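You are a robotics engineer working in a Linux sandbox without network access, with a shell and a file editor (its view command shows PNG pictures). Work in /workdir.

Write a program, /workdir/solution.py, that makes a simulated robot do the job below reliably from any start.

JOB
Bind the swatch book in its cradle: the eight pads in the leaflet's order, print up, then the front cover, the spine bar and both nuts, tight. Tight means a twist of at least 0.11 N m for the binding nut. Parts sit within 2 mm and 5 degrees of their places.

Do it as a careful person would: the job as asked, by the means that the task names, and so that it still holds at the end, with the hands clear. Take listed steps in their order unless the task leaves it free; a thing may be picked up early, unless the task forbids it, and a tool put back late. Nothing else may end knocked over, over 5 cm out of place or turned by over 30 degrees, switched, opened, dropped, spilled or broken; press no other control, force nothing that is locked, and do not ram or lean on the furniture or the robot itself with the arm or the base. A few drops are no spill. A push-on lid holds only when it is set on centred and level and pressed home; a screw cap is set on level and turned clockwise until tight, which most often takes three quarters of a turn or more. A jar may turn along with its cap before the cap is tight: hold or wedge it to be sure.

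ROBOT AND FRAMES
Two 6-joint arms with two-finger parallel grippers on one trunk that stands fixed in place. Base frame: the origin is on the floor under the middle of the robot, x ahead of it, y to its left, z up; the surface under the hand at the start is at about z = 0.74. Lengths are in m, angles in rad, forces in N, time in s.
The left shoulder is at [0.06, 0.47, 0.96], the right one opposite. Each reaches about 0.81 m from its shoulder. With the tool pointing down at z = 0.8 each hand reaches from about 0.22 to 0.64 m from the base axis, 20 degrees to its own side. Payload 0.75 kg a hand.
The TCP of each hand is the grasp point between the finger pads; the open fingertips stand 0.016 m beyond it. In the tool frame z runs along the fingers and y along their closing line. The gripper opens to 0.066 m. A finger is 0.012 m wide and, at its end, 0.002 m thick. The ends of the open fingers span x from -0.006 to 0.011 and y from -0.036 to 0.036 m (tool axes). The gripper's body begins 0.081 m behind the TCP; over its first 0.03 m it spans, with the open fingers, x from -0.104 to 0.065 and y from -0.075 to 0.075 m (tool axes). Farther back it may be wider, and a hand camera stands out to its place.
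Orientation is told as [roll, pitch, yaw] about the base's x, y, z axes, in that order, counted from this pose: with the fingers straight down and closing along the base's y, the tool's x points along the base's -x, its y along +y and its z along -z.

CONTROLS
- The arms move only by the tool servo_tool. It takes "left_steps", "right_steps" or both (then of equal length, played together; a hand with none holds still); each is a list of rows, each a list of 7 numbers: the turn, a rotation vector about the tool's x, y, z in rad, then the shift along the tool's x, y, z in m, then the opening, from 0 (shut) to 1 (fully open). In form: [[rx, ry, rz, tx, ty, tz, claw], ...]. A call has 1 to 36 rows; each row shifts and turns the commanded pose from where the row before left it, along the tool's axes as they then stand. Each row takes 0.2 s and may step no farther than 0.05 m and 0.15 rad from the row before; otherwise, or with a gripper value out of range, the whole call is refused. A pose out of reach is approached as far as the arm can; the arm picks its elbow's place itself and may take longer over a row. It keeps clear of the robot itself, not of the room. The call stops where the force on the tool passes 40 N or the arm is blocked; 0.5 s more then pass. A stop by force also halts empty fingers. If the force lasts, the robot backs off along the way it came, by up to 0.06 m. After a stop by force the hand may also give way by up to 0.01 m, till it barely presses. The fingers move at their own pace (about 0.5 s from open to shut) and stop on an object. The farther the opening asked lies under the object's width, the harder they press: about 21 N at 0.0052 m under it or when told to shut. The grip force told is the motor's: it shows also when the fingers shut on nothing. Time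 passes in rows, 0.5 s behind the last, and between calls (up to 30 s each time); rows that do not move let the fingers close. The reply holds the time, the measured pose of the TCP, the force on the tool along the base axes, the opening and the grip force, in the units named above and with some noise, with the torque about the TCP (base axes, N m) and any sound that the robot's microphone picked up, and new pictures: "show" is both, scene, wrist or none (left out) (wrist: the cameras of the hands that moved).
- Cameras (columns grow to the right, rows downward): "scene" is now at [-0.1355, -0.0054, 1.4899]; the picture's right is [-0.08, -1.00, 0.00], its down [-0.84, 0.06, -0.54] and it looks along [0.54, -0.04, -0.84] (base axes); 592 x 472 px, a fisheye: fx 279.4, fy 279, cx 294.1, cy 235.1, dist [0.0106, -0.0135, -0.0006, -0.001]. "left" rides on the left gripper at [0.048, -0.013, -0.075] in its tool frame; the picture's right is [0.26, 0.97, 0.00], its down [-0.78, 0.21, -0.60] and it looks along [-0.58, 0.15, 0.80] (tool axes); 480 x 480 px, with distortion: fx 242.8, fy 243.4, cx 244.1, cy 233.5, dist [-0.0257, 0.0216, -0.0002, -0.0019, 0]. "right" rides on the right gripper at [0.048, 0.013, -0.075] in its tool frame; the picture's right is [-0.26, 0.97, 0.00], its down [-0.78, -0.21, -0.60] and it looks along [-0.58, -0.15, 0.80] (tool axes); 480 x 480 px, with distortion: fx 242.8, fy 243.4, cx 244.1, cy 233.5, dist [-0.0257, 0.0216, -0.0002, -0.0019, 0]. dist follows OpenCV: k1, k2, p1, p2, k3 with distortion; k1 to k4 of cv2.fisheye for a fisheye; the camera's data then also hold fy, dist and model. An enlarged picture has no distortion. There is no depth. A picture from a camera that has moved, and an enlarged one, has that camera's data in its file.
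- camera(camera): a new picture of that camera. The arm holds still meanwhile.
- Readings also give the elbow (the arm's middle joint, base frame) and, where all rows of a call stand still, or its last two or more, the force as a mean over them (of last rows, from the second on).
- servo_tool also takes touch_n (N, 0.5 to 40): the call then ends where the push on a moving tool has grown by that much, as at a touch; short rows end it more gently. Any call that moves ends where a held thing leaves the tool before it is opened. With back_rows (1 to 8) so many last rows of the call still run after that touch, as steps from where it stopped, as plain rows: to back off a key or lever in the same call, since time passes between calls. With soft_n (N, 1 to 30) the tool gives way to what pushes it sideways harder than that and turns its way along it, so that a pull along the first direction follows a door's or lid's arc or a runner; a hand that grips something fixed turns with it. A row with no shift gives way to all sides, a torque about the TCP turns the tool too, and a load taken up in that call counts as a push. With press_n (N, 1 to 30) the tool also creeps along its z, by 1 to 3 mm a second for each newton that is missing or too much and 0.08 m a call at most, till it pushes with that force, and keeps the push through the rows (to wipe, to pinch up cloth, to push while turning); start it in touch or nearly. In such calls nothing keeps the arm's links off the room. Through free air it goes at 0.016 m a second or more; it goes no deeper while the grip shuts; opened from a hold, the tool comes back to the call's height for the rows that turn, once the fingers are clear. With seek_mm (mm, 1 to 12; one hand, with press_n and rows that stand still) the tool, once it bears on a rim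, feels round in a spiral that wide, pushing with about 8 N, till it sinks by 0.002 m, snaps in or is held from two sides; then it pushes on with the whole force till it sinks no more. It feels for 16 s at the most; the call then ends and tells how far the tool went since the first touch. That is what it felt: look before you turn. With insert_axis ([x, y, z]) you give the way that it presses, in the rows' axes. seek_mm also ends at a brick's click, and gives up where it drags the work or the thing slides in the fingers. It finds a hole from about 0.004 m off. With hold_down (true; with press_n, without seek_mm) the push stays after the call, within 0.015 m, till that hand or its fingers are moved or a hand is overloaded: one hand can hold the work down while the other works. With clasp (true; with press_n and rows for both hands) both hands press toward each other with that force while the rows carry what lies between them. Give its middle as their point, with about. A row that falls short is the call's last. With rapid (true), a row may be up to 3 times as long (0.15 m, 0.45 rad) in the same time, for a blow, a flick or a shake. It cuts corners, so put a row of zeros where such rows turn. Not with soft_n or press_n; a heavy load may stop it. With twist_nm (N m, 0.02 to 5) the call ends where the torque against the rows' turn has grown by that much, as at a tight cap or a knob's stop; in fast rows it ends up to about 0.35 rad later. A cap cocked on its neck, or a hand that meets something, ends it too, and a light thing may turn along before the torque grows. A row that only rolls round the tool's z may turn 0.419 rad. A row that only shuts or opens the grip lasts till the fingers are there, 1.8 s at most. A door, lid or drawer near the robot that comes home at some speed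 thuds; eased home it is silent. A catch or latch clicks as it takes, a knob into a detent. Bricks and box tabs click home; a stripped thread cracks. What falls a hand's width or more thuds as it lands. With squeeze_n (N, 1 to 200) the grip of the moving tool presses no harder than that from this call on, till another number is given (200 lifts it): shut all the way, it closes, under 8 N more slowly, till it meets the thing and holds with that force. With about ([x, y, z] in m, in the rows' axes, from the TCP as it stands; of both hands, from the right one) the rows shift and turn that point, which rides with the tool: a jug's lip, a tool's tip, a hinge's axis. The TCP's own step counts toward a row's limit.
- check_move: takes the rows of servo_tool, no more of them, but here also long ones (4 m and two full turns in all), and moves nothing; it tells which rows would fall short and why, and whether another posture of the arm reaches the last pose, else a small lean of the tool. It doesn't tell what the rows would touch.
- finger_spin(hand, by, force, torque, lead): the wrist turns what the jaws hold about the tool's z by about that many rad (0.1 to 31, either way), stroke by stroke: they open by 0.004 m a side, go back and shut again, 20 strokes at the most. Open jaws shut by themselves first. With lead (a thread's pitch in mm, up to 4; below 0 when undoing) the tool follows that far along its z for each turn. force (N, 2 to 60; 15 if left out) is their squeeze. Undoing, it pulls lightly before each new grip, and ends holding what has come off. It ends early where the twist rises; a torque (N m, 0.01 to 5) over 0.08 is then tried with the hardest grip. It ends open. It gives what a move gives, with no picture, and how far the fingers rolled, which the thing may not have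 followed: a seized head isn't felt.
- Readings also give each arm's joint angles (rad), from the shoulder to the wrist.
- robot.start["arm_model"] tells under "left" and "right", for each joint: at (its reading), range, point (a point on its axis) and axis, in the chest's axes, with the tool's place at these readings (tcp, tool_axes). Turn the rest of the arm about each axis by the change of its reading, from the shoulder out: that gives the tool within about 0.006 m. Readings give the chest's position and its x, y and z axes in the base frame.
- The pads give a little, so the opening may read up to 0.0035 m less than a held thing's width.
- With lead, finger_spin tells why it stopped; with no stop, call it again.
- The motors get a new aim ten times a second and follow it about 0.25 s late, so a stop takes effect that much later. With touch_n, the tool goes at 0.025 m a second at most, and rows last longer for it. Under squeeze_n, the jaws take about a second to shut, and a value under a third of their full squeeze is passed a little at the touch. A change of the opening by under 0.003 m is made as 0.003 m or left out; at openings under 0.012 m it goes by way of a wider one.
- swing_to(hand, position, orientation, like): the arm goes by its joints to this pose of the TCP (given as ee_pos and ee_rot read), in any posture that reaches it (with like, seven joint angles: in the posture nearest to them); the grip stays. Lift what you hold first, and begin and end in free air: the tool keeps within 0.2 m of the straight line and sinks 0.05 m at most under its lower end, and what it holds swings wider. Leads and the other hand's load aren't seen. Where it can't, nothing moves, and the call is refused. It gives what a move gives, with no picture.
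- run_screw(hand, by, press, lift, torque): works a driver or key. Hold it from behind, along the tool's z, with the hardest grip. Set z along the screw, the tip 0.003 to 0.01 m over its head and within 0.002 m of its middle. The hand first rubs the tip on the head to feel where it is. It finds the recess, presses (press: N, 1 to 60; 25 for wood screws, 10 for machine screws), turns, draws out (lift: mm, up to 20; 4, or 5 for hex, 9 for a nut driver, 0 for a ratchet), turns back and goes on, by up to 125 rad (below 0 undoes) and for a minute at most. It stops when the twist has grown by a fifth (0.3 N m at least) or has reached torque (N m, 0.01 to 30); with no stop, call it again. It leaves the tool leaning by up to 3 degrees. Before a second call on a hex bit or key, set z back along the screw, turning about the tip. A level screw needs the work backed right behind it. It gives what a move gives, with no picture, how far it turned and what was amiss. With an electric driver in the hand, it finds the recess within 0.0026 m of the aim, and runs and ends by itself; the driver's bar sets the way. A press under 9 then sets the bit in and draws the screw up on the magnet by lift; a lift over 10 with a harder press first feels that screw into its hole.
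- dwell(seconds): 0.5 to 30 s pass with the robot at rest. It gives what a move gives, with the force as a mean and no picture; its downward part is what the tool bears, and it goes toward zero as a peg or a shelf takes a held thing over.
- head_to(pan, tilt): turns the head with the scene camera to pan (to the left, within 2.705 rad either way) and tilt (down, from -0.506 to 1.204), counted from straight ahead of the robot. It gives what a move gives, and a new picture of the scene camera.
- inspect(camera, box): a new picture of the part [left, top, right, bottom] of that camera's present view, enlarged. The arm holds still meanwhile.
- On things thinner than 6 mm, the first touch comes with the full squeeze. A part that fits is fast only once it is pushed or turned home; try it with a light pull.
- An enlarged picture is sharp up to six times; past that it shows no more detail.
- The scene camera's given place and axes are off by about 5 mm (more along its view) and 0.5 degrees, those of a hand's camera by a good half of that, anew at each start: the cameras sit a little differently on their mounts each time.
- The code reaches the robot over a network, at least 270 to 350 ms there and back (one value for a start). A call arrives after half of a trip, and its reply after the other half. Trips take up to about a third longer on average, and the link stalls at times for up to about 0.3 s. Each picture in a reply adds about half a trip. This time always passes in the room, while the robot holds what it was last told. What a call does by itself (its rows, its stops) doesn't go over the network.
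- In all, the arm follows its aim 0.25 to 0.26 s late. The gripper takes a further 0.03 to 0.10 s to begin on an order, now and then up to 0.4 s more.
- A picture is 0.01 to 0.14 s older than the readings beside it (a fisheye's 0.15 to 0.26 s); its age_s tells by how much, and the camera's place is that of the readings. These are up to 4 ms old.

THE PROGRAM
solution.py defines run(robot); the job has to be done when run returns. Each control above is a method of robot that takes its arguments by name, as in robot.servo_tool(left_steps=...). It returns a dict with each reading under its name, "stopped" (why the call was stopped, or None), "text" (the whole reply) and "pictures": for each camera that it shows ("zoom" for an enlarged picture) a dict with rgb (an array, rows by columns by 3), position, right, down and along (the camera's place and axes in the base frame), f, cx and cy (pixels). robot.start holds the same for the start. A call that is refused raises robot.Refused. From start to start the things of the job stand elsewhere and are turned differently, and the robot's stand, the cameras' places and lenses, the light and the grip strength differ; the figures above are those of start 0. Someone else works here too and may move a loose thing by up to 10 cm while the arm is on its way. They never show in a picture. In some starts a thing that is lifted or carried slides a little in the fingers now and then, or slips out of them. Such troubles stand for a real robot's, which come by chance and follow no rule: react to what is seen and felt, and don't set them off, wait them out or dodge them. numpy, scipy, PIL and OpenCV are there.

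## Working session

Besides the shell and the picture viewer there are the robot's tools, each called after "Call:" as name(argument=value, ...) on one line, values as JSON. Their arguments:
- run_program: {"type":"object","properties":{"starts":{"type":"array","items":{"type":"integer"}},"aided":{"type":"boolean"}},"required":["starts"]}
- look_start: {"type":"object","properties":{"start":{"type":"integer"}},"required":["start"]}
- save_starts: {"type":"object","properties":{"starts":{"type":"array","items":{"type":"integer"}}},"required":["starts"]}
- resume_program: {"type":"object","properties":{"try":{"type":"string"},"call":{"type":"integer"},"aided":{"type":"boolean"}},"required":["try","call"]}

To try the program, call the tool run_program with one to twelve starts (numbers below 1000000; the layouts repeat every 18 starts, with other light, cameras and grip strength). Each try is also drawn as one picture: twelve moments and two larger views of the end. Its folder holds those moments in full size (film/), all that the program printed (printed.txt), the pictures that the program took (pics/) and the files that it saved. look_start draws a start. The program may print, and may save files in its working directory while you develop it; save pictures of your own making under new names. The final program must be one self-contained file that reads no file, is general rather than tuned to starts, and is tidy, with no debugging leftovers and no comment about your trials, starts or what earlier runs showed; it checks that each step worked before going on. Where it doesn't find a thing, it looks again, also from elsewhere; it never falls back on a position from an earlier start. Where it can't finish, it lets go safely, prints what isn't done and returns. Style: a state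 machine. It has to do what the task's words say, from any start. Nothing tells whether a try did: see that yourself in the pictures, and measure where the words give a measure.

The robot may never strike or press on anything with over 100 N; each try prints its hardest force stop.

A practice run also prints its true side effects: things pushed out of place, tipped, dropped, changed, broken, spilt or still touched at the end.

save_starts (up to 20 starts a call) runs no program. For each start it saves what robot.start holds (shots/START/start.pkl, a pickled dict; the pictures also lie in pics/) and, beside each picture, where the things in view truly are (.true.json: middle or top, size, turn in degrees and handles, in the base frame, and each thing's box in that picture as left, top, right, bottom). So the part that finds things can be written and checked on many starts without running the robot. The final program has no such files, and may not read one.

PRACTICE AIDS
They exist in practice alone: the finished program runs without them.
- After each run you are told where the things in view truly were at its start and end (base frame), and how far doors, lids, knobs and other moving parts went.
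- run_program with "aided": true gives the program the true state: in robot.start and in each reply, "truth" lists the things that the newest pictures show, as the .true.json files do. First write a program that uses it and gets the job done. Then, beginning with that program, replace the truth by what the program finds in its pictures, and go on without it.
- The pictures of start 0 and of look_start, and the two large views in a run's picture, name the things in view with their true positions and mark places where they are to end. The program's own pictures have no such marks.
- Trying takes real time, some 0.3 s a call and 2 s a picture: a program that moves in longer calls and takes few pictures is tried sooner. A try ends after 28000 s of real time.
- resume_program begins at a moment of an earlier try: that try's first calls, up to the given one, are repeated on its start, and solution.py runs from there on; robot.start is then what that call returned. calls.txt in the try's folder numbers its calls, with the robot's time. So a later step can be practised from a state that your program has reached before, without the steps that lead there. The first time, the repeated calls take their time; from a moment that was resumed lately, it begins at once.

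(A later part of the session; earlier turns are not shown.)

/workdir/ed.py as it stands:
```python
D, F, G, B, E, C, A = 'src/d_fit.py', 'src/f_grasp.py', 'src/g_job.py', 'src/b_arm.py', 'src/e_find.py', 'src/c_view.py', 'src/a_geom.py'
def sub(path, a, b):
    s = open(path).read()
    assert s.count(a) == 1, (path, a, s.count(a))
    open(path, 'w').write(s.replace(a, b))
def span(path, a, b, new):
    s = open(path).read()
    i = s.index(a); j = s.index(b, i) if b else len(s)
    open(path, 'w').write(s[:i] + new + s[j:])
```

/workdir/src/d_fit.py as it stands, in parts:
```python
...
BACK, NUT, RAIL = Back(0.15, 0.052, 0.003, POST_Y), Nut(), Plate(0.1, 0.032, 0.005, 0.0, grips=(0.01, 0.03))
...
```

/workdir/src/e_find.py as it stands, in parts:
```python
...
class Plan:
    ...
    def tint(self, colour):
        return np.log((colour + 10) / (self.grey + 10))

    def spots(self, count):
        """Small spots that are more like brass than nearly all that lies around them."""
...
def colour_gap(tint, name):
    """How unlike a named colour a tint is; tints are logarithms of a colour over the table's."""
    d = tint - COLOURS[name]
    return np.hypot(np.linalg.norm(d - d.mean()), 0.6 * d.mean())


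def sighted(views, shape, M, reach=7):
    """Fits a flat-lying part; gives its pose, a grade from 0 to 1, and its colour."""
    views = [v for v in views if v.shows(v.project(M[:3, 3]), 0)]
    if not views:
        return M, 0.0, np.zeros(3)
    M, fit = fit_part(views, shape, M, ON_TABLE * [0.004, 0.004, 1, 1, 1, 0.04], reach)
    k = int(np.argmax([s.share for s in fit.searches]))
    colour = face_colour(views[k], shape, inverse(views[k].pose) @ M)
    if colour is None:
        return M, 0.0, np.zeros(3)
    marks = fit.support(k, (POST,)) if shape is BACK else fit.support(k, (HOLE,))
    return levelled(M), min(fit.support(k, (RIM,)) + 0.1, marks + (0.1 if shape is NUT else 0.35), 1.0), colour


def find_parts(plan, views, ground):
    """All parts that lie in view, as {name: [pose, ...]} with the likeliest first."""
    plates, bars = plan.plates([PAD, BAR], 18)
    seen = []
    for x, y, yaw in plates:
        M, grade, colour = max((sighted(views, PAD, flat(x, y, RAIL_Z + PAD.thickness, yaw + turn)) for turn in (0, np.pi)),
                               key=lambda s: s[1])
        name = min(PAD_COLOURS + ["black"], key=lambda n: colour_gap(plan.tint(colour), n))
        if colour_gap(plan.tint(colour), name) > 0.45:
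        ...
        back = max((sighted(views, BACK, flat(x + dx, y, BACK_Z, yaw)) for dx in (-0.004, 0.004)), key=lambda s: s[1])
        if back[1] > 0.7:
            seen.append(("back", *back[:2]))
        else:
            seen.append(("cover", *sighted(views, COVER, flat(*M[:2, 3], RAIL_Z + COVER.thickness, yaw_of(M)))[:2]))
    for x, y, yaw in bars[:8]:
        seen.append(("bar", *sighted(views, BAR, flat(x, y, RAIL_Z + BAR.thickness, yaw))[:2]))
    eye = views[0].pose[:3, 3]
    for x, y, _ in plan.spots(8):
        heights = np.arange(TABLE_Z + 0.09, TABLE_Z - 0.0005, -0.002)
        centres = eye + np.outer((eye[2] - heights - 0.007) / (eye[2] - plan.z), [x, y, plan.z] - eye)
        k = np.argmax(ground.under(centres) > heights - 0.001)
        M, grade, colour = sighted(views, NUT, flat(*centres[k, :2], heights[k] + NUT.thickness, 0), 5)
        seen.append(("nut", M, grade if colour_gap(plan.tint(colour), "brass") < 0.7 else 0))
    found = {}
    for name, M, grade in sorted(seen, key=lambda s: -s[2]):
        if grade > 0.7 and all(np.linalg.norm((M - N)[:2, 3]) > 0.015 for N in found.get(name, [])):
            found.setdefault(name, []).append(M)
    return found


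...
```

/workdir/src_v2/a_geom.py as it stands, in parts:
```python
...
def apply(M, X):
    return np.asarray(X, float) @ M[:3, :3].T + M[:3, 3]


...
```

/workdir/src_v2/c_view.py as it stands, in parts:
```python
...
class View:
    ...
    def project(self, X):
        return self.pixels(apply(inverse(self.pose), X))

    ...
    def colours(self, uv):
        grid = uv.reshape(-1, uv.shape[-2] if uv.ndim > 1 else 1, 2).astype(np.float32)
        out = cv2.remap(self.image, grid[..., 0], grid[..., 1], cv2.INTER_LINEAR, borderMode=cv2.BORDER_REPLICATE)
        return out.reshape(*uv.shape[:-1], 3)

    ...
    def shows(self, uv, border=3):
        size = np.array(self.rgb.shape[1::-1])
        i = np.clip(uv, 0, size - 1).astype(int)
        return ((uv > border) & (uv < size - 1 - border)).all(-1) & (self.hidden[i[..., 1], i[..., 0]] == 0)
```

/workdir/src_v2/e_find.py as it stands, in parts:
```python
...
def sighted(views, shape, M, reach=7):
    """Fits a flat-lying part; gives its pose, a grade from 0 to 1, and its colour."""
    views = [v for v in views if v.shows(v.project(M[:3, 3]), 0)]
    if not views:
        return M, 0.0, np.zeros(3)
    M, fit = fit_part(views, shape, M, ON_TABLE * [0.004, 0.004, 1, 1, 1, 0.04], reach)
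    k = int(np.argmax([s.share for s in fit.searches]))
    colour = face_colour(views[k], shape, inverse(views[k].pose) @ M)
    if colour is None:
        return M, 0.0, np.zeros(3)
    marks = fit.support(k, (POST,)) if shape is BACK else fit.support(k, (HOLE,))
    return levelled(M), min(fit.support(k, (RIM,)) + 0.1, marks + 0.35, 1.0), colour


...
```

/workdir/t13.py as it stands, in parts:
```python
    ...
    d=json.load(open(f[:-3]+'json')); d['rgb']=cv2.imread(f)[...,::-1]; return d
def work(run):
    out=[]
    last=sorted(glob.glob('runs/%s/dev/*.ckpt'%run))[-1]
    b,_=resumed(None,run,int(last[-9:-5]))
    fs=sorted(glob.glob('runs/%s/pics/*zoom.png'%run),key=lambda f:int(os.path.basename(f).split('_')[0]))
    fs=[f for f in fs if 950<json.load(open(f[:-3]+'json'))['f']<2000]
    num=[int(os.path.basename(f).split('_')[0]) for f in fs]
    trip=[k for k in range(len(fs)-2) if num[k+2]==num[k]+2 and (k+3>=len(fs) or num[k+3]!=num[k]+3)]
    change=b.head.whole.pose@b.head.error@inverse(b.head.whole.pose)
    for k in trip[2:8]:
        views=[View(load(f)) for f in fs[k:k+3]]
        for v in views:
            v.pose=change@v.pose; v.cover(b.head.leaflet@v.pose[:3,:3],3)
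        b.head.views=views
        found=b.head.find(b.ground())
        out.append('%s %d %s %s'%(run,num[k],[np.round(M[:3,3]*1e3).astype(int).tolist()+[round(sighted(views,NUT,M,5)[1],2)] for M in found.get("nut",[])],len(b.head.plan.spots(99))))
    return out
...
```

```bash
cd /workdir; python3 - <<'E'
from ed import *
sub(E,'marks + (0.1 if shape is NUT else 0.35), 1.0), colour','marks + 0.35, 1.0), colour')
sub(E,'plan.spots(8)','plan.spots(20)')
sub(E,'''        seen.append(("nut", M, grade if colour_gap(plan.tint(colour), "brass") < 0.7 else 0))''','''        if grade and colour_gap(plan.tint(colour), "brass") < 0.7 and any(bored(view, M, colour) for view in views):
            seen.append(("nut", M, grade))''')
sub(E,'''def find_parts(''','''def bored(view, M, colour):
    """Whether a nut's face shows one colour all round a darker bore."""
    uv = view.project(apply(M, np.vstack([np.zeros(3), NUT.face])))
    tints = np.log((view.colours(uv) + 20) / (colour + 20))
    if DBG is not None and view.shows(uv).all(): DBG.append((np.round(M[:3, 3] * 1e3).astype(int).tolist(), round(float(tints[0, :2].mean()), 2), round(float(np.abs(tints[1:]).max()), 2)))  #DEV
    return view.shows(uv).all() and tints[0, :2].mean() < -0.1 and np.abs(tints[1:]).max() < 0.35


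def find_parts(''')
E
echo "DBG = None" >> devhooks.py
sed -i 's/^def work(run):/def work(run):\n    global DBG/; s/        found=b.head.find(b.ground())/        DBG=[]; found=b.head.find(b.ground()); out.append("      "+str([d for d in DBG if d[1]<-0.05 and d[2]<0.5]))/; s/trip\[2:8\]/trip[2:6]/' t13.py; python3 t13.py | cut -c1-250
```

```text
      [([432, -436, 752], -0.66, 0.06), ([472, -484, 752], -0.61, 0.06)]
033_start18 289 [[472, -484, 752, 1.0], [432, -436, 752, 0.79]] 4
      [([432, -436, 752], -0.63, 0.06), ([472, -484, 752], -0.6, 0.06)]
033_start18 486 [[472, -484, 752, 1.0], [432, -436, 752, 0.74]] 9
      [([443, -323, 752], -0.81, 0.03), ([574, -337, 752], -0.71, 0.03)]
033_start19 408 [[574, -337, 752, 1.0], [443, -323, 752, 0.88]] 16
      [([443, -323, 752], -0.8, 0.03), ([524, 94, 838], -1.06, 0.03)]
033_start19 468 [[524, 94, 838, 1.0], [443, -323, 752, 0.88]] 17
      [([476, -307, 752], -0.73, 0.05), ([575, -335, 752], -0.6, 0.11)]
033_start20 416 [[476, -307, 752, 0.99], [575, -335, 752, 1.0]] 9
      [([534, -259, 752], -0.8, 0.03), ([653, -251, 752], -0.58, 0.07)]
033_start21 261 [[653, -251, 752, 0.96], [534, -259, 752, 0.85]] 12
      [([534, -259, 752], -0.81, 0.03), ([653, -251, 752], -0.59, 0.08)]
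033_start21 324 [[653, -251, 752, 0.96], [534, -259, 752, 0.88]] 10
      [([534, -259, 752], -0.8, 0.03), ([653, -251, 752], -0.57, 0.07)]
033_start21 472 [[653, -251, 752, 0.99], [534, -259, 752, 0.85]] 8
      [([534, -259, 752], -0.79, 0.03), ([653, -251, 752], -0.57, 0.07)]
033_start21 519 [[653, -251, 752, 0.99], [534, -259, 752, 0.85]] 9
      [([541, -409, 752], -0.59, 0.06), ([397, -409, 752], -0.8, 0.02)]
033_start22 399 [[541, -409, 752, 1.0], [397, -409, 752, 0.93]] 15
      [([545, -408, 752], -0.6, 0.06), ([397, -409, 752], -0.8, 0.02)]
033_start22 502 [[545, -408, 752, 1.0], [397, -409, 752, 0.96]] 17
      [([549, -409, 752], -0.54, 0.06), ([397, -409, 752], -0.82, 0.03)]
033_start22 548 [[549, -409, 752, 1.0], [397, -409, 752, 0.96]] 16
      [([553, -410, 752], -0.57, 0.04), ([397, -409, 752], -0.81, 0.02)]
033_start22 592 [[553, -410, 752, 1.0], [397, -409, 752, 0.96]] 16
      [([421, -373, 752], -0.9, 0.02), ([483, -347, 752], -0.79, 0.04)]
033_start23 429 [[421, -373, 752, 0.96], [483, -347, 752, 0.85]] 10
      [([493, -445, 752], -0.68, 0.03), ([589, -453, 752], -0.53, 0.06)]
033_start24 83 [[493, -445, 752, 1.0], [589, -453, 752, 1.0]] 5
      [([493, -445, 752], -0.66, 0.05), ([589, -453, 752], -0.52, 0.1)]
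033_start24 439 [[493, -445, 752, 1.0], [589, -453, 752, 1.0]] 9
      [([589, -453, 752], -0.53, 0.07), ([499, -504, 752], -0.59, 0.04)]
033_start24 448 [[589, -453, 752, 1.0], [499, -504, 752, 1.0]] 11
      [([372, -364, 752], -0.94, 0.02), ([611, -434, 752], -0.56, 0.07), ([562, 503, 752], -0.11, 0.44)]
033_start25 400 [[372, -364, 752, 1.0], [611, -434, 752, 1.0]] 14
      [([434, -389, 752], -0.67, 0.05), ([512, -370, 752], -0.62, 0.04)]
033_start26 251 [[512, -370, 752, 1.0], [434, -389, 752, 0.85]] 8
      [([434, -389, 752], -0.63, 0.04), ([512, -370, 752], -0.64, 0.05)]
033_start26 447 [[512, -370, 752, 1.0], [434, -389, 752, 0.85]] 12
      [([434, -389, 752], -0.64, 0.04), ([524, 46, 830], -0.96, 0.04)]
033_start26 511 [[524, 46, 830, 1.0], [434, -389, 752, 0.91]] 13
      [([436, -388, 752], -0.65, 0.03), ([524, 46, 830], -0.98, 0.05)]
033_start26 553 [[524, 46, 830, 1.0], [436, -388, 752, 0.79]] 14
      [([428, -334, 752], -0.77, 0.04), ([428, -292, 752], -0.91, 0.14)]
033_start28 422 [[428, -292, 752, 1.0], [428, -334, 752, 0.93]] 11
      [([573, -447, 752], -0.63, 0.04), ([682, -387, 752], -0.49, 0.06), ([397, -101, 758], -0.16, 0.43)]
033_start29 168 [[573, -447, 752, 1.0], [682, -387, 752, 1.0]] 7
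      [([682, -387, 752], -0.52, 0.07), ([573, -447, 752], -0.58, 0.07), ([429, -14, 758], -0.11, 0.49), ([398, -98, 758], -0.13, 0.46)]
033_start29 228 [[682, -387, 752, 1.0], [573, -447, 752, 1.0]] 9
      [([573, -447, 752], -0.66, 0.05), ([682, -387, 752], -0.51, 0.1), ([431, -11, 758], -0.1, 0.48), ([591, -128, 794], -0.2, 0.4)]
033_start29 320 [[573, -447, 752, 1.0], [682, -387, 752, 1.0]] 14
      [([682, -387, 752], -0.5, 0.06), ([573, -447, 752], -0.62, 0.06), ([398, -98, 758], -0.13, 0.43)]
033_start29 365 [[682, -387, 752, 1.0], [573, -447, 752, 1.0]] 14
      [([420, -410, 752], -0.93, 0.05), ([506, -429, 752], -0.73, 0.04), ([614, 507, 752], -0.09, 0.48)]
033_start33 177 [[420, -410, 752, 1.0], [506, -429, 752, 0.88]] 11
      [([420, -410, 752], -0.94, 0.03), ([506, -429, 752], -0.76, 0.05)]
033_start33 238 [[420, -410, 752, 1.0], [506, -429, 752, 0.88]] 13
      [([506, -429, 752], -0.75, 0.05), ([420, -410, 752], -0.96, 0.04)]
033_start33 488 [[420, -410, 752, 1.0], [506, -429, 752, 0.99]] 16
      [([506, -429, 752], -0.75, 0.06), ([423, -59, 770], -0.95, 0.02)]
033_start33 695 [[506, -429, 752, 0.91]] 15
```

```bash
cd /workdir; awk '/== pick \[.bar/{f=1} /== survey \[.first nut/{f=0} f' runs/033_start21/log.txt | grep -v grasp | cut -c1-170 | head -120
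```

```text
 357 == pick ['bar'] t=761 real=1000
 359 above left [ 0.34 -0.22  0.08  0.01  0.19 -3.94] 0.9722  [218.54 218.34 227.05]
 360   hover [ 2.55  3.23  0.98 11.59 11.31  3.31]
 361   hover [ 0.46 -1.22  0.54  9.91 10.22  2.95]
 362 down left [ 0.28  0.32  0.1  -0.29 -0.46  2.2 ] 0.875  None
 363   sink [490.71 156.35 757.77] 0
 364   sink [490.8  156.32 756.48] 0.3774
 365   sink [490.64 156.04 755.12] 0.2127
 366 width 0.0152
 368 held left [ 0.81 -1.87  1.92 -2.34 -2.67 -8.21] 0.8929  None
 368 == thread ['bar'] t=784 real=1025
 370 held left [ -0.11  -0.06   1.34   1.14 -16.97  -1.01] 0.8929  None
 371   hover [-2.53  0.14 -4.74  9.43 12.98  2.53]
 372   hover [ 0.19 -0.43  1.46  8.59 11.76  3.59]
 374   sink [633.67  96.86 816.52] 1.379
 375   sink [633.84  96.59 816.37] 3.357
 376   sink [634.03  96.6  816.2 ] 5.213
 377 held left [ 0.08 -0.04 -0.14 -8.19 -1.86 -1.01] 0.875  None
 380 held left [ 0.   -0.01 -0.06 -3.32 -0.03 -0.15] 0.8929  None
 381   hover [ 0.83  1.34  0.12  2.37 -3.13  2.66]
 382   hover [ 0.38  0.39  0.09  2.16 -2.68  3.73]
 384   sink [633.29  96.09 815.95] 0.3991
 385   sink [633.44  96.11 815.39] 1.568
 386   sink [633.42  96.16 815.26] 2.773
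 387   sink [633.77  95.82 815.25] 4.007
 388   sink [633.97  95.76 815.22] 5.219
 389 held left [-0.02  0.05  0.23 -9.29 -1.44  0.2 ] 0.9107  None
 392 held left [ 0.03 -0.02 -0.23 -4.71  0.59  0.23] 0.8929  None
 393   hover [ 1.22  1.7   0.65  1.79 -4.02  0.59]
 394   hover [ 0.4  -0.16  1.38  0.27 -6.74  2.3 ]
 396   sink [633.69  96.46 817.03] 1.863
 397   sink [633.54  96.2  815.7 ] 3.018
 398   sink [633.78  96.   815.54] 4.41
 399   sink [634.21  96.15 815.35] 5.661
 400 held left [ -0.01   0.    -0.1  -12.92   3.79  -0.7 ] 0.9107  None
 403 held left [-0.    0.02  0.07 -4.61 -2.01  0.91] 0.8929  None
 404   hover [ 0.84  0.74  0.73 -0.61 -3.44  5.65]
 405   hover [-0.92 -0.   -0.62  1.84 -1.32 -2.58]
 406   hover [ 0.3   0.28  0.29  2.83 -2.04 -1.28]
 408   sink [633.64  96.14 818.53] 3.036
 409   sink [634.99  96.31 818.66] 6.705
 410 held left [-0.04  0.01  0.05 -8.18  1.74  0.16] 0.9464  None
 411 TROUBLE the bar doesn't go on the posts
 412    truth pink swatch pad [0.616, 0.092, 0.798] -90 4
 412    truth white swatch pad [0.615, 0.092, 0.803] -90 4
 412    truth front cover [0.615, 0.091, 0.807] -90 4
 412    truth spine bar [0.629, 0.092, 0.819] -90 1
 412    truth back cover [0.616, 0.091, 0.792] -90 4
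 412    truth leaflet [0.836, 0.133, 0.873] -91 0
 412 == recover ['bar'] t=858 real=1302
 415   hover [3.13 0.27 2.91 5.71 3.86 7.16]
 416   hover [ 1.66 -1.86  2.06 -0.19 -1.72  4.31]
 417   hover [ 0.76 -0.55  0.68 -0.27 -3.55  3.97]
 418   sink [502.37  94.77 762.37] 0.8271
 419   sink [503.24  94.19 762.3 ] 2.957
 420   sink [503.95  94.14 759.84] 2.65
 422 == survey ['bar'] t=884 real=1351
 426 survey [] {'bar': [0.503, 0.094, 0.76], 'back': [0.618, 0.097, 0.763]} [array([ 653.36, -251.32,  751.7 ]), array([ 533.67, -258.57,  751.69])]
 426 == choose_plate ['bar'] t=890 real=1365
 428 book left [-1.31 -0.31  0.53  0.43 -0.76  3.51 -0.53  0.53 -0.59 -1.64  0.41  2.03] 1 [1.0, 0.75] [1.0, 0.6]
 428 == pick ['bar'] t=902 real=1374
 430 above left [ 0.54  0.01  1.    0.04 -1.56 -4.6 ] 0.9875  [230.55 231.56 241.16]
 431   hover [2.89 1.38 1.82 9.85 3.64 0.24]
 432   hover [ 2.28 -1.44  2.05  5.98 -1.23 -0.63]
 433   hover [ 0.76 -1.47  2.08  3.76 -3.49 -2.55]
 434 down left [-0.22  0.18 -0.74 -0.4  -0.08  3.21] 0.875  None
 435   sink [491.95 156.41 758.3 ] 0.6026
 436   sink [492.28 155.99 756.92] 1.256
 437   sink [492.   155.86 755.3 ] 0.8328
 438 width 0.0152
 440 held left [  0.35  -0.03   2.51  -1.54 -10.86  -0.07] 0.8929  None
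 440 == thread ['bar'] t=929 real=1402
 442 held left [ -0.07  -0.14   0.7   -1.54 -12.5   -2.32] 0.9107  None
 443   hover [-1.08 -1.12 -0.35 13.46 -5.1   0.09]
 444   hover [ 0.24 -0.18  0.47 13.05 -5.4   1.03]
 446   sink [632.55  98.18 815.96] 0
 447   sink [632.43  98.02 814.05] 0
 448 held left [ -0.2    0.03   1.05  10.08 -45.54  -0.51] 0.9464  None
 451 held left [ 0.23 -0.05  0.63 -1.59 14.7   0.19] 0.8929  None
 452   hover [-0.2   0.86 -1.48  3.42  0.84  3.19]
 453   hover [-0.1   0.64 -1.14  4.56  2.5   4.08]
 454   hover [ 0.51  0.68 -1.28  5.38  1.77  5.4 ]
 455   hover [ 0.66 -0.48  0.57 -1.17 -0.32 -1.45]
 456   hover [-0.57  0.01  0.01 -0.92  2.01 -1.48]
 458   sink [633.73  97.52 816.52] 0.4204
 459   sink [633.45  97.61 813.95] 0
 460 held left [ -0.34  -0.14  -0.37   7.84 -42.94  -3.88] 0.9286  None
 461   sink [633.98  97.57 812.43] 1.866
 462   sink [634.44  97.34 812.21] 3.862
 463   sink [634.82  97.33 812.23] 5.94
 463 released 5.221 2.259
 465 == check_plate ['bar'] t=979 real=1557
 467 book left [ 0.47  0.27 -0.89 -0.09  0.68 14.46  0.05  0.01 -0.26 -0.44  1.58  4.28] 0.95 [0.9, 0.9285714285714286] [0.9, 0.9]
```

```bash
cd /workdir && ls && wc -l src/*.py && cat build.sh && cat m0.py m2.py m3.py && cat devhooks.py 2>/dev/null | head -100
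```

```text
an10.py
an11.py
an12.py
an13.py
an14.py
an15.py
an16.py
an17.py
an18.py
an19.py
an2.py
an3.py
an4.py
an5.py
an6.py
an7.py
an8.py
an9.py
build.sh
crop.py
dev.py
devhooks.py
e1.py
e10.py
e11.py
e12.py
e13.py
e14.py
e15.py
e16.py
e17.py
e18.py
e19.py
e2.py
e3.py
e4.py
e5.py
e6.py
e7.py
e8.py
e9.py
ed.py
kin0.py
lib0.py
m0.py
m1.py
m2.py
m3.py
mont.py
pics
plot.py
res.sh
runs
shots
solution.py
src
src_v1
src_v2
start0
t1.py
t10.py
t11.py
t12.py
t13.py
t2.py
t3.py
t4.py
t5.py
t6.py
t7.py
t8.py
t9.py
tmp
vis0.py
  153 src/a_geom.py
  265 src/b_arm.py
   64 src/c_view.py
  223 src/d_fit.py
  274 src/e_find.py
  154 src/f_grasp.py
  532 src/g_job.py
 1665 total
cat src/*.py devhooks.py $1 > solution.py

def run(robot):
    Binder(Spy(robot)).run()

def run(robot):
    SKIP[0] = True
    Binder(Spy(robot)).run()

def run(robot):
    SKIP[0] = SHORT[0] = True
    Binder(Spy(robot)).run()


import pickle, os, time as _time
np.set_printoptions(precision=2, suppress=True, linewidth=200)
_log = [None, 0, 0, 0, _time.time()]
def note(*a):
    if _log[0] is None: _log[0] = open('log.txt', 'w')
    print('%4d' % _log[1], *[('%.4g' % x if isinstance(x, (float, np.floating)) else x) for x in a], file=_log[0], flush=True)
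def keep(tag, rgb):
    os.makedirs('dev', exist_ok=True); _log[2] += 1
    cv2.imwrite('dev/%04d_%03d_%s.jpg' % (_log[1], _log[2] % 1000, tag), np.clip(rgb, 0, 255).astype(np.uint8)[..., ::-1], [cv2.IMWRITE_JPEG_QUALITY, 93])
def snap(tag, view, *items):
    im = cv2.resize(view.rgb, None, fx=2, fy=2, interpolation=cv2.INTER_CUBIC)
    for shape, W in items:
        M = inverse(view.pose) @ W; P, _, _, k = shape.edges(inverse(M)[:3, 3]); X = apply(M, P)
        for p, kk, z in zip(view.pixels(X), k, X[:, 2]):
            if z > 0.02 and np.abs(p).max() < 2000: cv2.circle(im, tuple(int(v) for v in np.round(((p + .5) * 2 - .5) * 8)), 7, [(0, 255, 0), (0, 128, 255), (255, 0, 0), (255, 0, 255), (0, 255, 255)][kk], -1, cv2.LINE_AA, 3)
    keep(tag, im)
class Spy:
    def __init__(s, robot): s.__dict__['r'] = robot
    def __getattr__(s, n):
        a = getattr(s.r, n)
        if n in ('start', 'Refused'): return a
        def f(**k):
            _log[1] += 1
            r = a(**k); s.__dict__['last'] = r; _log[3] = r.get('time', _log[3])
            if r.get('stopped'): note('STOPPED', n, r['stopped'])
            if 'truth' in r: s.__dict__['truth'] = r['truth']
            for line in r.get('text', '').splitlines():
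                if 'sound' in line.lower() or 'hear' in line.lower(): note('SOUND', line)
            return r
        return f
import io
class _P(pickle.Pickler):
    def persistent_id(s, o):
        if isinstance(o, Spy): return 'robot'
        if isinstance(o, type) and o.__module__ == Arm.__module__: return 'g:' + o.__name__
        for n in ('PAD', 'COVER', 'BAR', 'BACK', 'NUT'):
            if o is globals()[n]: return 'g:' + n
def _plain(o):
    if isinstance(o, Spy): return ('#robot',)
    for n in ('PAD', 'COVER', 'BAR', 'BACK', 'NUT'):
        if o is globals()[n]: return ('#global', n)
    if isinstance(o, tuple): return ('#tuple', [_plain(v) for v in o])
    if isinstance(o, dict): return {k: _plain(v) for k, v in o.items()}
    if isinstance(o, list): return [_plain(v) for v in o]
    if type(o).__name__ in ('Arm', 'Chain', 'Head', 'View', 'Plan'): return ('#obj', type(o).__name__, id(o), {k: _plain(v) for k, v in vars(o).items() if k not in ('image', 'views') or type(o).__name__ == 'Plan'})
    if callable(o): return ('#state', o.__name__)
    return o
def _back(o, robot, memo, binder):
    if isinstance(o, dict): return {k: _back(v, robot, memo, binder) for k, v in o.items()}
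    if isinstance(o, list): return [_back(v, robot, memo, binder) for v in o]
    if isinstance(o, tuple) and o and isinstance(o[0], str):
        if o[0] == '#robot': return robot
        if o[0] == '#tuple': return tuple(_back(o[1], robot, memo, binder))
        if o[0] == '#global': return globals()[o[1]]
        if o[0] == '#state': return getattr(binder, o[1])
        if o[0] == '#obj':
            if o[2] not in memo:
                c = globals()[o[1]]; memo[o[2]] = c.__new__(c); memo[o[2]].__dict__.update(_back(o[3], robot, memo, binder))
            return memo[o[2]]
    return o
def checkpoint(b, state):
    if state.__name__ != 'choose': note('==', state.__name__, b.todo[:1], 't=%.0f' % _log[3], 'real=%.0f' % (_time.time() - _log[4]))
    os.makedirs('dev', exist_ok=True); d = _plain(vars(b))
    if state.__name__ != 'calibrate': d['head'][3]['plan'] = None
    if state.__name__ == 'choose' and b.todo: return
    if isinstance(d['head'][3].get('whole'), tuple): d['head'][3]['whole'][3]['rgb'] = np.zeros(b.head.whole.rgb.shape, bool)[..., :1]
    import gzip; pickle.dump((d, state.__name__), gzip.open('dev/%04d.ckpt' % _log[1], 'wb'))
def resumed(robot, run, call):
    import gzip; d, state = pickle.load(gzip.open('/workdir/runs/%s/dev/%04d.ckpt' % (run, call))); _log[1] = call
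    b = Binder.__new__(Binder); b.__dict__.update(_back(d, robot, {}, b)); return b, getattr(b, state)

def truth_note(b, winder):
    if 'truth' in b.robot.start and len(winder.twists) % 8 == 0:
        snap('turn', b.arm.look())
        note('   truth', [(x['name'][:5], x['centre'], x['yaw'], x.get('tilt')) for x in b.robot.truth if ('nut' in x['name'] or 'bar' in x['name'] or 'back' in x['name']) and x['centre'][2] > .78])
def trouble_picture(b):
    if b.head.whole is not None:
        keep('trouble', b.head.zoom([0.48, 0, 0.76], 130).rgb)
SKIP = [False]
def truth_all(b):
    if 'truth' not in b.robot.start: return
    seen = b.robot.__dict__.setdefault('first', {})
    for x in b.robot.__dict__.get('truth', []):
        key = (x['name'], tuple(np.round(x['centre'], 2)))
        if key not in seen:
            seen[key] = 1; note('   truth', x['name'], x['centre'], x.get('yaw'), x.get('tilt'))
_tp = trouble_picture
def trouble_picture(b):
    _tp(b); truth_all(b)
SHORT = [False]
def shorten(b):
    for n in [t for t in b.todo if t in PAD_COLOURS]:
        b.todo.remove(n); b.rails.append(b.parts.pop(n) @ shift(0, 0, 0.0)); b.rails[-1][3, 3] = 1
        if abs(b.rails[-1][1, 3]) < 0.22 and b.rails[-1][0, 3] < 0.45: b.rails.pop()
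def record(arm):
    with open('rec.txt', 'a') as f: print(arm.hand[0] == 'l' and 1 or 0, *arm.q, *arm.aim, *(arm.chain.jacobian(arm.q).T @ np.r_[arm.force, arm.moment]), file=f)
def trial_offset(b):
    r = np.random.default_rng(int(abs(b.robot.start['left_joint angles'][0] * 1e3 + b.parts['back'][0, 3] * 1e6)) + len(b.todo))
```

```bash
cd /workdir && cat src/a_geom.py src/b_arm.py
```

```text
"""Binds the swatch book: eight pads, the front cover, the spine bar and two nuts."""
import cv2
import numpy as np
from scipy.optimize import least_squares, linear_sum_assignment

# ---------------------------------------------------------------- geometry

EX, EY, EZ = np.eye(3)
TOOL_DOWN = np.diag([-1.0, 1.0, -1.0])


def unit(v):
    return v / (np.linalg.norm(v, axis=-1, keepdims=True) + 1e-12)


def rot(w):
    return cv2.Rodrigues(np.asarray(w, float))[0]


def rotvec(R):
    v = 0.5 * np.array([R[2, 1] - R[1, 2], R[0, 2] - R[2, 0], R[1, 0] - R[0, 1]])
    s, c = np.linalg.norm(v), 0.5 * (np.trace(R) - 1)
    if c < -0.99:
        return cv2.Rodrigues(np.ascontiguousarray(R))[0].ravel()
    return v * (np.arctan2(s, c) / s if s > 1e-9 else 1.0)


def frame(R=None, p=(0, 0, 0)):
    M = np.eye(4)
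    if R is not None:
        M[:3, :3] = R
    M[:3, 3] = p
    return M


def shift(*p):
    return frame(None, p if len(p) == 3 else p[0])


def inverse(M):
    return frame(M[:3, :3].T, -M[:3, :3].T @ M[:3, 3])


def apply(M, X):
    return np.asarray(X, float) @ M[:3, :3].T + M[:3, 3]


def small(x):
    """The motion of a shift x[:3] and a turn x[3:]."""
    return frame(rot(x[3:]), x[:3])


def gap(A, B):
    """The motion that leads from A to B, in the axes of A."""
    D = inverse(A) @ B
    return np.r_[D[:3, 3], rotvec(D[:3, :3])]


def flat(x, y, z, yaw):
    return frame(rot(yaw * EZ), (x, y, z))


def yaw_of(M):
    return np.arctan2(M[1, 0], M[0, 0])


def between(A, B, share):
    """The pose that lies a share of the straight way from A to B."""
    return frame(A[:3, :3] @ rot(share * rotvec(A[:3, :3].T @ B[:3, :3])), A[:3, 3] + share * (B - A)[:3, 3])


def levelled(M):
    return flat(*M[:3, 3], yaw_of(M))


def tilt_of(M):
    return np.arccos(np.clip(M[2, 2], -1, 1))


def wrap(a):
    return (a + np.pi) % (2 * np.pi) - np.pi


def angles_of(R):
    A = R @ TOOL_DOWN
    return [float(np.arctan2(A[2, 1], A[2, 2])), float(-np.arcsin(A[2, 0])), float(np.arctan2(A[1, 0], A[0, 0]))]


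def from_angles(a):
    return rot(a[2] * EZ) @ rot(a[1] * EY) @ rot(a[0] * EX) @ TOOL_DOWN


def leaning(azimuth, lean, side=0.0):
    """Tool axes with the fingers leaning toward an azimuth, the camera on top, the closing line tipped by side."""
    ahead = np.array([np.cos(azimuth), np.sin(azimuth), 0.0])
    z = np.sin(lean) * ahead - np.cos(lean) * EZ
    x = np.cos(lean) * ahead + np.sin(lean) * EZ
    return rot(side * ahead) @ np.column_stack([x, np.cross(z, x), z])


class Chain:
    """Kinematics of one arm. Joint angles are signed so that both arms follow the same formulas."""

    MOVING = [0, 1, 3, 4, 5, 6]

    def __init__(self, start, hand):
        model = start["arm_model"][hand]
        point = np.array(model["point"]) + np.round(start["chest position"], 3)
        mirror = np.sign(model["axis"][0][2])
        self.sign = np.array([mirror, 1, 1, mirror, 1, mirror])
        self.range = np.sort(np.array(model["range"])[self.MOVING] * self.sign[:, None], axis=1)
        self.shoulder = point[1]
        upper = point[3] - point[1]
        self.upper = np.linalg.norm(upper)
        self.crook = np.arctan2(upper @ np.cross(model["axis"][1], EZ), upper[2]) - model["at"][1]
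        self.fore = np.linalg.norm(point[5] - point[3])
        self.hand = np.linalg.norm(np.array(model["tcp"]) - model["point"][5])

    def joints(self, readings):
        return np.array(readings)[self.MOVING] * self.sign

    def readings(self, q):
        return [float(a) for a in np.insert(q * self.sign, 2, 0.0)]

    def links(self, q):
        """The tool's pose, and a point and the direction of each joint's axis."""
        turn = rot(q[0] * EZ)
        elbow = self.shoulder + self.upper * turn @ [np.sin(q[1] + self.crook), 0, np.cos(q[1] + self.crook)]
        fore = turn @ rot((q[1] + q[2]) * EY)
        wrist = elbow + self.fore * fore[:, 2]
        rolled = fore @ rot(q[3] * EZ)
        R = rolled @ rot(q[4] * EY) @ rot(q[5] * EZ)
        points = np.array([self.shoulder, self.shoulder, elbow, wrist, wrist, wrist])
        axes = np.array([EZ, turn[:, 1], turn[:, 1], fore[:, 2], rolled[:, 1], R[:, 2]])
        return frame(R, wrist + self.hand * R[:, 2]), points, axes

    def pose(self, q):
        return self.links(q)[0]

    def jacobian(self, q):
        M, points, axes = self.links(q)
        return np.vstack([np.cross(axes, M[:3, 3] - points).T, axes.T])

    def solve(self, M):
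        """Joint angles for a pose, elbow up; for one out of reach, those of the nearly straight arm."""
        w = M[:3, 3] - self.hand * M[:3, 2] - self.shoulder
        c = np.clip((w @ w - self.upper ** 2 - self.fore ** 2) / (2 * self.upper * self.fore), -0.9, 0.995)
        bend = np.arccos(c)
        lift = np.arctan2(np.hypot(w[0], w[1]), w[2]) - np.arctan2(self.fore * np.sin(bend), self.upper + self.fore * c)
        waist = np.arctan2(w[1], w[0])
        W = (rot(waist * EZ) @ rot((lift + bend) * EY)).T @ M[:3, :3]
        return np.array([waist, lift - self.crook, bend + self.crook, np.arctan2(W[1, 2], W[0, 2]),
                         np.arccos(np.clip(W[2, 2], -1, 1)), np.arctan2(W[2, 1], -W[2, 0])])


# ---------------------------------------------------------------- arms

class Trouble(Exception):
    """A step did not work out."""


class Arm:
    """One arm: its readings, the play of its joints, and the map from readings to where the tool truly is."""

    JOINT_NOISE = np.array([1.0, 3.5, 4.0, 2.0, 3.0, 3.0]) * 1e-3
    # offsets of the six joints, then shift and turn of the shoulder, then of the tool
    ERROR_SPREAD = np.repeat([0.03, 0.008, 0.01, 0.0015, 0.005], [6, 3, 3, 3, 3])
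    STIFFNESS = np.array([80.0, 80, 80, 10, 10, 10])
    FULL_WIDTH = 0.066

    def __init__(self, robot, hand):
        self.robot, self.hand = robot, hand
        self.chain = Chain(robot.start, hand)
        self.inward = -np.sign(self.chain.shoulder[1])
        self.claw = self.told_claw = 1.0
        self.parked, self.mounted, self.held = False, False, None
        self.sag = np.array([0, 0.02, 0.008, 0, 0, 0.0])
        self.play = np.array([1.5, 11, 6, 2, 2, 2]) * 1e-3
        self.doubt = np.array([np.diag([(2 * n) ** 2, (0.3 * p) ** 2]) for n, p in zip(self.JOINT_NOISE, self.play)])
        self.errors = np.zeros(len(self.ERROR_SPREAD))
        self.sightings = []
        self.read(robot.start)
        self.command = self.chain.pose(self.q)
        self.mount = inverse(self.chain.pose(self.q)) @ View(robot.start["pictures"][hand]).pose

    def read(self, reply):
        h = self.hand
        q = self.chain.joints(reply[h + "_joint angles"])
        M = self.chain.pose(q)
        miss = np.r_[np.array(reply[h + "_ee_pos"]) - M[:3, 3], rotvec(from_angles(reply[h + "_ee_rot"]) @ M[:3, :3].T)]
        weight = np.repeat([1 / 0.08, 1 / 1.2], 3)
        J = self.chain.jacobian(q) * weight[:, None]
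        self.q = q + np.linalg.solve(J.T @ J + np.eye(6) / 0.55 ** 2, J.T @ (miss * weight))
        self.width, self.force, self.moment = reply[h + "_width"], np.array(reply[h + "_contact_force"]), np.array(reply[h + "_moment"])
        if hasattr(self, "command"): record(self)  #DEV

    # -- where the tool truly is

    def place(self, q, errors=None):
        """The tool's pose on the table for joint readings q."""
        e = self.errors if errors is None else errors
        base = shift(self.chain.shoulder)
        return base @ small(e[6:12]) @ inverse(base) @ self.chain.pose(q + e[:6]) @ small(e[12:])

    def refit(self):
        """Fits the arm's errors to the camera poses that pictures of the table have given."""
        floor = np.diag(np.repeat([0.0006, 0.003], 3) ** 2)
        weights = [np.linalg.cholesky(np.linalg.inv(np.linalg.inv(known) + floor)).T for _, _, known in self.sightings]

        def misses(e):
            return np.concatenate([e / self.ERROR_SPREAD] + [
                w @ gap(camera, self.place(q, e) @ self.mount) for (q, camera, _), w in zip(self.sightings, weights)])

        self.errors = least_squares(misses, self.errors, loss="soft_l1", f_scale=2, x_scale=0.01).x

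    @property
    def tool(self):
        return self.place(self.q)

    def joints_for(self, M, within=2e-5):
        q = self.chain.solve(M)
        wish = M
        for _ in range(6):
            miss = inverse(self.place(q)) @ M
            if np.abs(miss - np.eye(4)).max() < within:
                break
            wish = wish @ miss
            q = self.chain.solve(wish)
        return q

    def margin(self, q):
        """How far the joints stay from their limits and the elbow from straight, in rad."""
        low, high = self.chain.range.T
        return min((q - low).min(), (high - q).min() + 0.02, 0.25 * (q[2] - self.chain.crook - 0.2), 0.3 * (q[4] - 0.12))

    def look(self):
        view = View(self.robot.camera(camera=self.hand)["pictures"][self.hand])
        view.pose = self.tool @ self.mount
        Fingers(self.width).hide(view, inverse(self.mount))
        return view

    def measure_mount(self):
        """Finds the camera's place on the gripper from the fingers' outline at two openings."""
        views = []
        for claw in (0.3, 1.0):
            self.fingers(claw)
            views.append((View(self.robot.camera(camera=self.hand)["pictures"][self.hand]), Fingers(self.width)))
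        for guess in (shift(x, y, 0) for x in (0, 0.005, -0.005) for y in (0, 0.005, -0.005)):
            fit = Fit([(view, shape, lambda x: inverse(self.mount) @ guess @ small(x)) for view, shape in views],
                      np.repeat([0.004, 0.005], 3), 16)
            if min(fit.support(0), fit.support(1)) > 0.75:
                self.mount = inverse(guess @ small(fit.x)) @ self.mount
                return True
        return False

    # -- moving

    @property
    def aim(self):
        return self.chain.solve(self.command)

    def row(self, M):
        """The row that takes the command to a pose. The robot keeps four decimals; the rest goes into the next row."""
        move = np.round(gap(self.command, M), 4)
        self.command = self.command @ small(move)
        return [*move[3:].tolist(), *move[:3].tolist(), float(self.claw)]

    def play_rows(self, rows, **options):
        """Sends rows, after one for the fingers if their opening is new; gives why the arm stopped, or None."""
        if self.claw != self.told_claw:
            rows = [[0, 0, 0, 0, 0, 0, float(self.claw)]] + rows
        self.told_claw, self.parked = self.claw, False
        for k in range(0, len(rows), 36):
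            reply = self.robot.servo_tool(**{self.hand + "_steps": rows[k:k + 36]}, **options)
            self.read(reply)
            if reply["stopped"]:
                self.command = self.chain.pose(self.q)
                return reply["stopped"]
        return None

    def rows(self, aims, step):
        """Rows that take the command through these joint positions, at most a step at a time."""
        low, high = self.chain.range.T
        aims = [np.clip(a, np.maximum(low, [-9, -9, self.chain.crook + 0.08, -9, -9, -9]), high - 0.002) for a in aims]
        rows = []
        for last, aim in zip([self.aim] + aims, aims):
            count, longest = 1 + int(np.abs(aim - last).max() / (4 * step)), 1.0
            while longest > step:
                poses = [self.chain.pose(q) for q in np.linspace(last, aim, count + 1)]
                moves = np.array([gap(A, B) for A, B in zip(poses, poses[1:])])
                longest = max(np.linalg.norm(moves[:, :3], axis=1).max(), np.linalg.norm(moves[:, 3:], axis=1).max() / 3.5)
                count = max(count + 1, int(count * longest / step))
            rows += [self.row(M) for M in poses[1:]]
        return rows

    def learn(self, way):
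        """Refines each joint's sag and play from where it came to rest after moving one way."""
        for j in np.flatnonzero(way):
            H = np.array([1.0, -way[j]])
            P = self.doubt[j] + np.diag([(0.7 * self.JOINT_NOISE[j]) ** 2, 0])
            gain = P @ H / (H @ P @ H + (0.7 * self.JOINT_NOISE[j]) ** 2)
            change = gain * (self.q[j] - self.aim[j] - H @ [self.sag[j], self.play[j]])
            self.sag[j] += change[0]
            self.play[j] = np.clip(self.play[j] + change[1], 0, 0.02)
            self.doubt[j] = P - np.outer(gain, H @ P)

    def follow(self, path, step=0.03, free=True, **options):
        """Goes through joint positions in one move; one through free air also tells about the joints."""
        aims, last = [], self.q
        for q in path:
            way = np.where(np.abs(q - last) > 0.003, np.sign(q - last), 0)
            aims += [last - self.sag + way * self.play, q - self.sag + way * self.play][len(aims) > 0:]
            last = q
        stopped = self.play_rows(self.rows(aims, step), **options)
        if free and not stopped:
            self.learn(way)
        return stopped

    def line(self, start, goal, spacing=0.025):
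        whole = gap(start, goal)
        count = int(1 + np.linalg.norm(whole[:3]) / spacing + np.linalg.norm(whole[3:]) / (8 * spacing))
        return [self.joints_for(between(start, goal, k / count)) for k in range(1, count + 1)]

    def glide(self, goal, step=0.012, free=True):
        """Moves the tool along a straight line."""
        if self.follow(self.line(self.tool, goal), step, free):
            raise Trouble(f"the {self.hand} arm met something")

    def travel(self, goal, height=0.885):
        """Rises to a safe height, crosses over and comes down on the goal."""
        start = self.tool
        up, over = (shift(0, 0, max(0.0, height - M[2, 3])) @ M for M in (start, goal))
        path = self.line(start, up) if start[2, 3] < height - 0.005 else []
        path += self.line(up, over, 0.08) + (self.line(over, goal) if goal[2, 3] < height else [])
        if self.follow(path):
            raise Trouble(f"the {self.hand} arm met something")

    def park(self):
        if not self.parked:
            self.travel(frame(leaning(0.94 * self.inward, 0.5), [0.36, -0.45 * self.inward, 0.98]))
            self.parked = True

    def shifts(self, steps, turn=np.zeros(3)):
        """Rows that shift the tool by these steps along the table's axes, and turn it in the first of them."""
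        inverse_jacobian = np.linalg.inv(self.chain.jacobian(self.q))
        here = self.tool[:3, 3]
        gain = np.column_stack([self.place(self.q + 1e-5 * dq)[:3, 3] - here for dq in inverse_jacobian.T[:3]]) / 1e-5
        M = frame(rot(turn) @ self.command[:3, :3], self.command[:3, 3])
        return [self.row(shift(np.linalg.solve(gain, way)) @ M) for way in np.cumsum(steps, axis=0)]

    def miss(self, goal, point):
        """The shift and the turn by which a frame that rides with the tool falls short of a goal."""
        now = self.tool @ point
        return np.r_[goal[:3, 3] - now[:3, 3], rotvec(goal[:3, :3] @ now[:3, :3].T)]

    def come_again(self, change, turn):
        """Rises and comes down by the same way each time, so that friction acts alike, with a shift and a turn."""
        aside = 0.001 * unit(np.cross(EZ, self.tool[:3, 3] - self.chain.shoulder))
        steps = [0.01 * EZ] * 2 + [0.004 * EZ + 2 * aside + change / 2] * 2 + [-2.5 * aside] * 2 + [0 * EZ, aside] + [-0.004 * EZ] * 7
        if self.play_rows(self.shifts(steps[:2]) + self.shifts(steps[2:], turn)):
            raise Trouble(f"the {self.hand} arm met something")

    def hover(self, goal, point, slack, tries=14):
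        """Brings a frame that rides with the tool down on a goal, within a slack: sideways, in height, tilt and turn.

        Each arrival scatters, so later misses are made up for only in part."""
        for k in range(tries):
            miss = self.miss(goal, point)
            turn = np.clip(miss[3:], -0.08, 0.08) * (np.abs(miss[3:]) > 0.7 * np.array(slack)[[2, 2, 3]]).any()
            sure = np.clip(miss[:3], -0.0015, 0.0015) * (1 - max(0.3, 1 / max(k, 1)))
            self.come_again(miss[:3] - sure - np.cross(turn, (self.tool @ point - self.tool)[:3, 3]), turn)
            miss = self.miss(goal, point)
            note("  hover", miss * 1e3)  #DEV
            if (np.abs([np.hypot(*miss[:2]), miss[2], np.hypot(*miss[3:5]), miss[5]]) <= np.multiply(slack, 1 + 0.05 * k)).all():
                return True
        return False

    def sink(self, point, height, step=0.008, over=None):
        """Lowers a frame that rides with the tool to a height, keeping it over a spot; False if something holds it up."""
        lead, now = 0.0, (self.tool @ point)[:3, 3]
        while now[2] > height + 0.0007:
            down = np.clip(0.7 * (now[2] - height), 0.0012, step)
            back = np.zeros(3)
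            if over is not None:
                outward = unit((now - self.chain.shoulder) * [1, 1, 0])
                back = 0.4 * np.clip(outward @ (over - now), -0.002, 0.002) * outward
            count = int(np.ceil(down / 0.006))
            stopped = self.play_rows(self.shifts([(back - down * EZ) / count] * count))
            before, now = now, (self.tool @ point)[:3, 3]
            lead = max(0.0, lead + down - (before - now)[2])
            note("  sink", now * 1e3, lead * 1e3)  #DEV
            if stopped or lead > 0.005:
                return False
        return True

    def work_in(self, force):
        """Pushes down ever harder, up to a force, while circling, so that a bore that rests on a tip slips over it."""
        J, start = self.chain.jacobian(self.q), self.aim
        lead, aims = -force * J[2] / self.STIFFNESS, []
        for share in np.linspace(0, 1, 31)[1:]:
            way = (0.002 + 0.004 * share) * rot(10 * np.pi * share * EZ)[:, 0]
            aims.append(start + share * lead + np.linalg.inv(J)[:, :3] @ way)
        self.play_rows(self.rows(aims + [start + lead], 0.03))
        pushed = self.tool
        self.play_rows(self.rows([start], 0.008))
        return pushed

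    def rise(self, height):
        count = int(np.ceil(height / 0.006))
        if self.play_rows(self.shifts([height / count * EZ] * count)):
            raise Trouble(f"the {self.hand} arm met something")

    def fingers(self, claw, rows=3, **options):
        self.claw = claw
        self.play_rows([[0, 0, 0, 0, 0, 0, float(claw)]] * rows, **options)

    def claw_for(self, shape, gap):
        return min(1.0, (shape.width + 2 * gap) / self.FULL_WIDTH)
```

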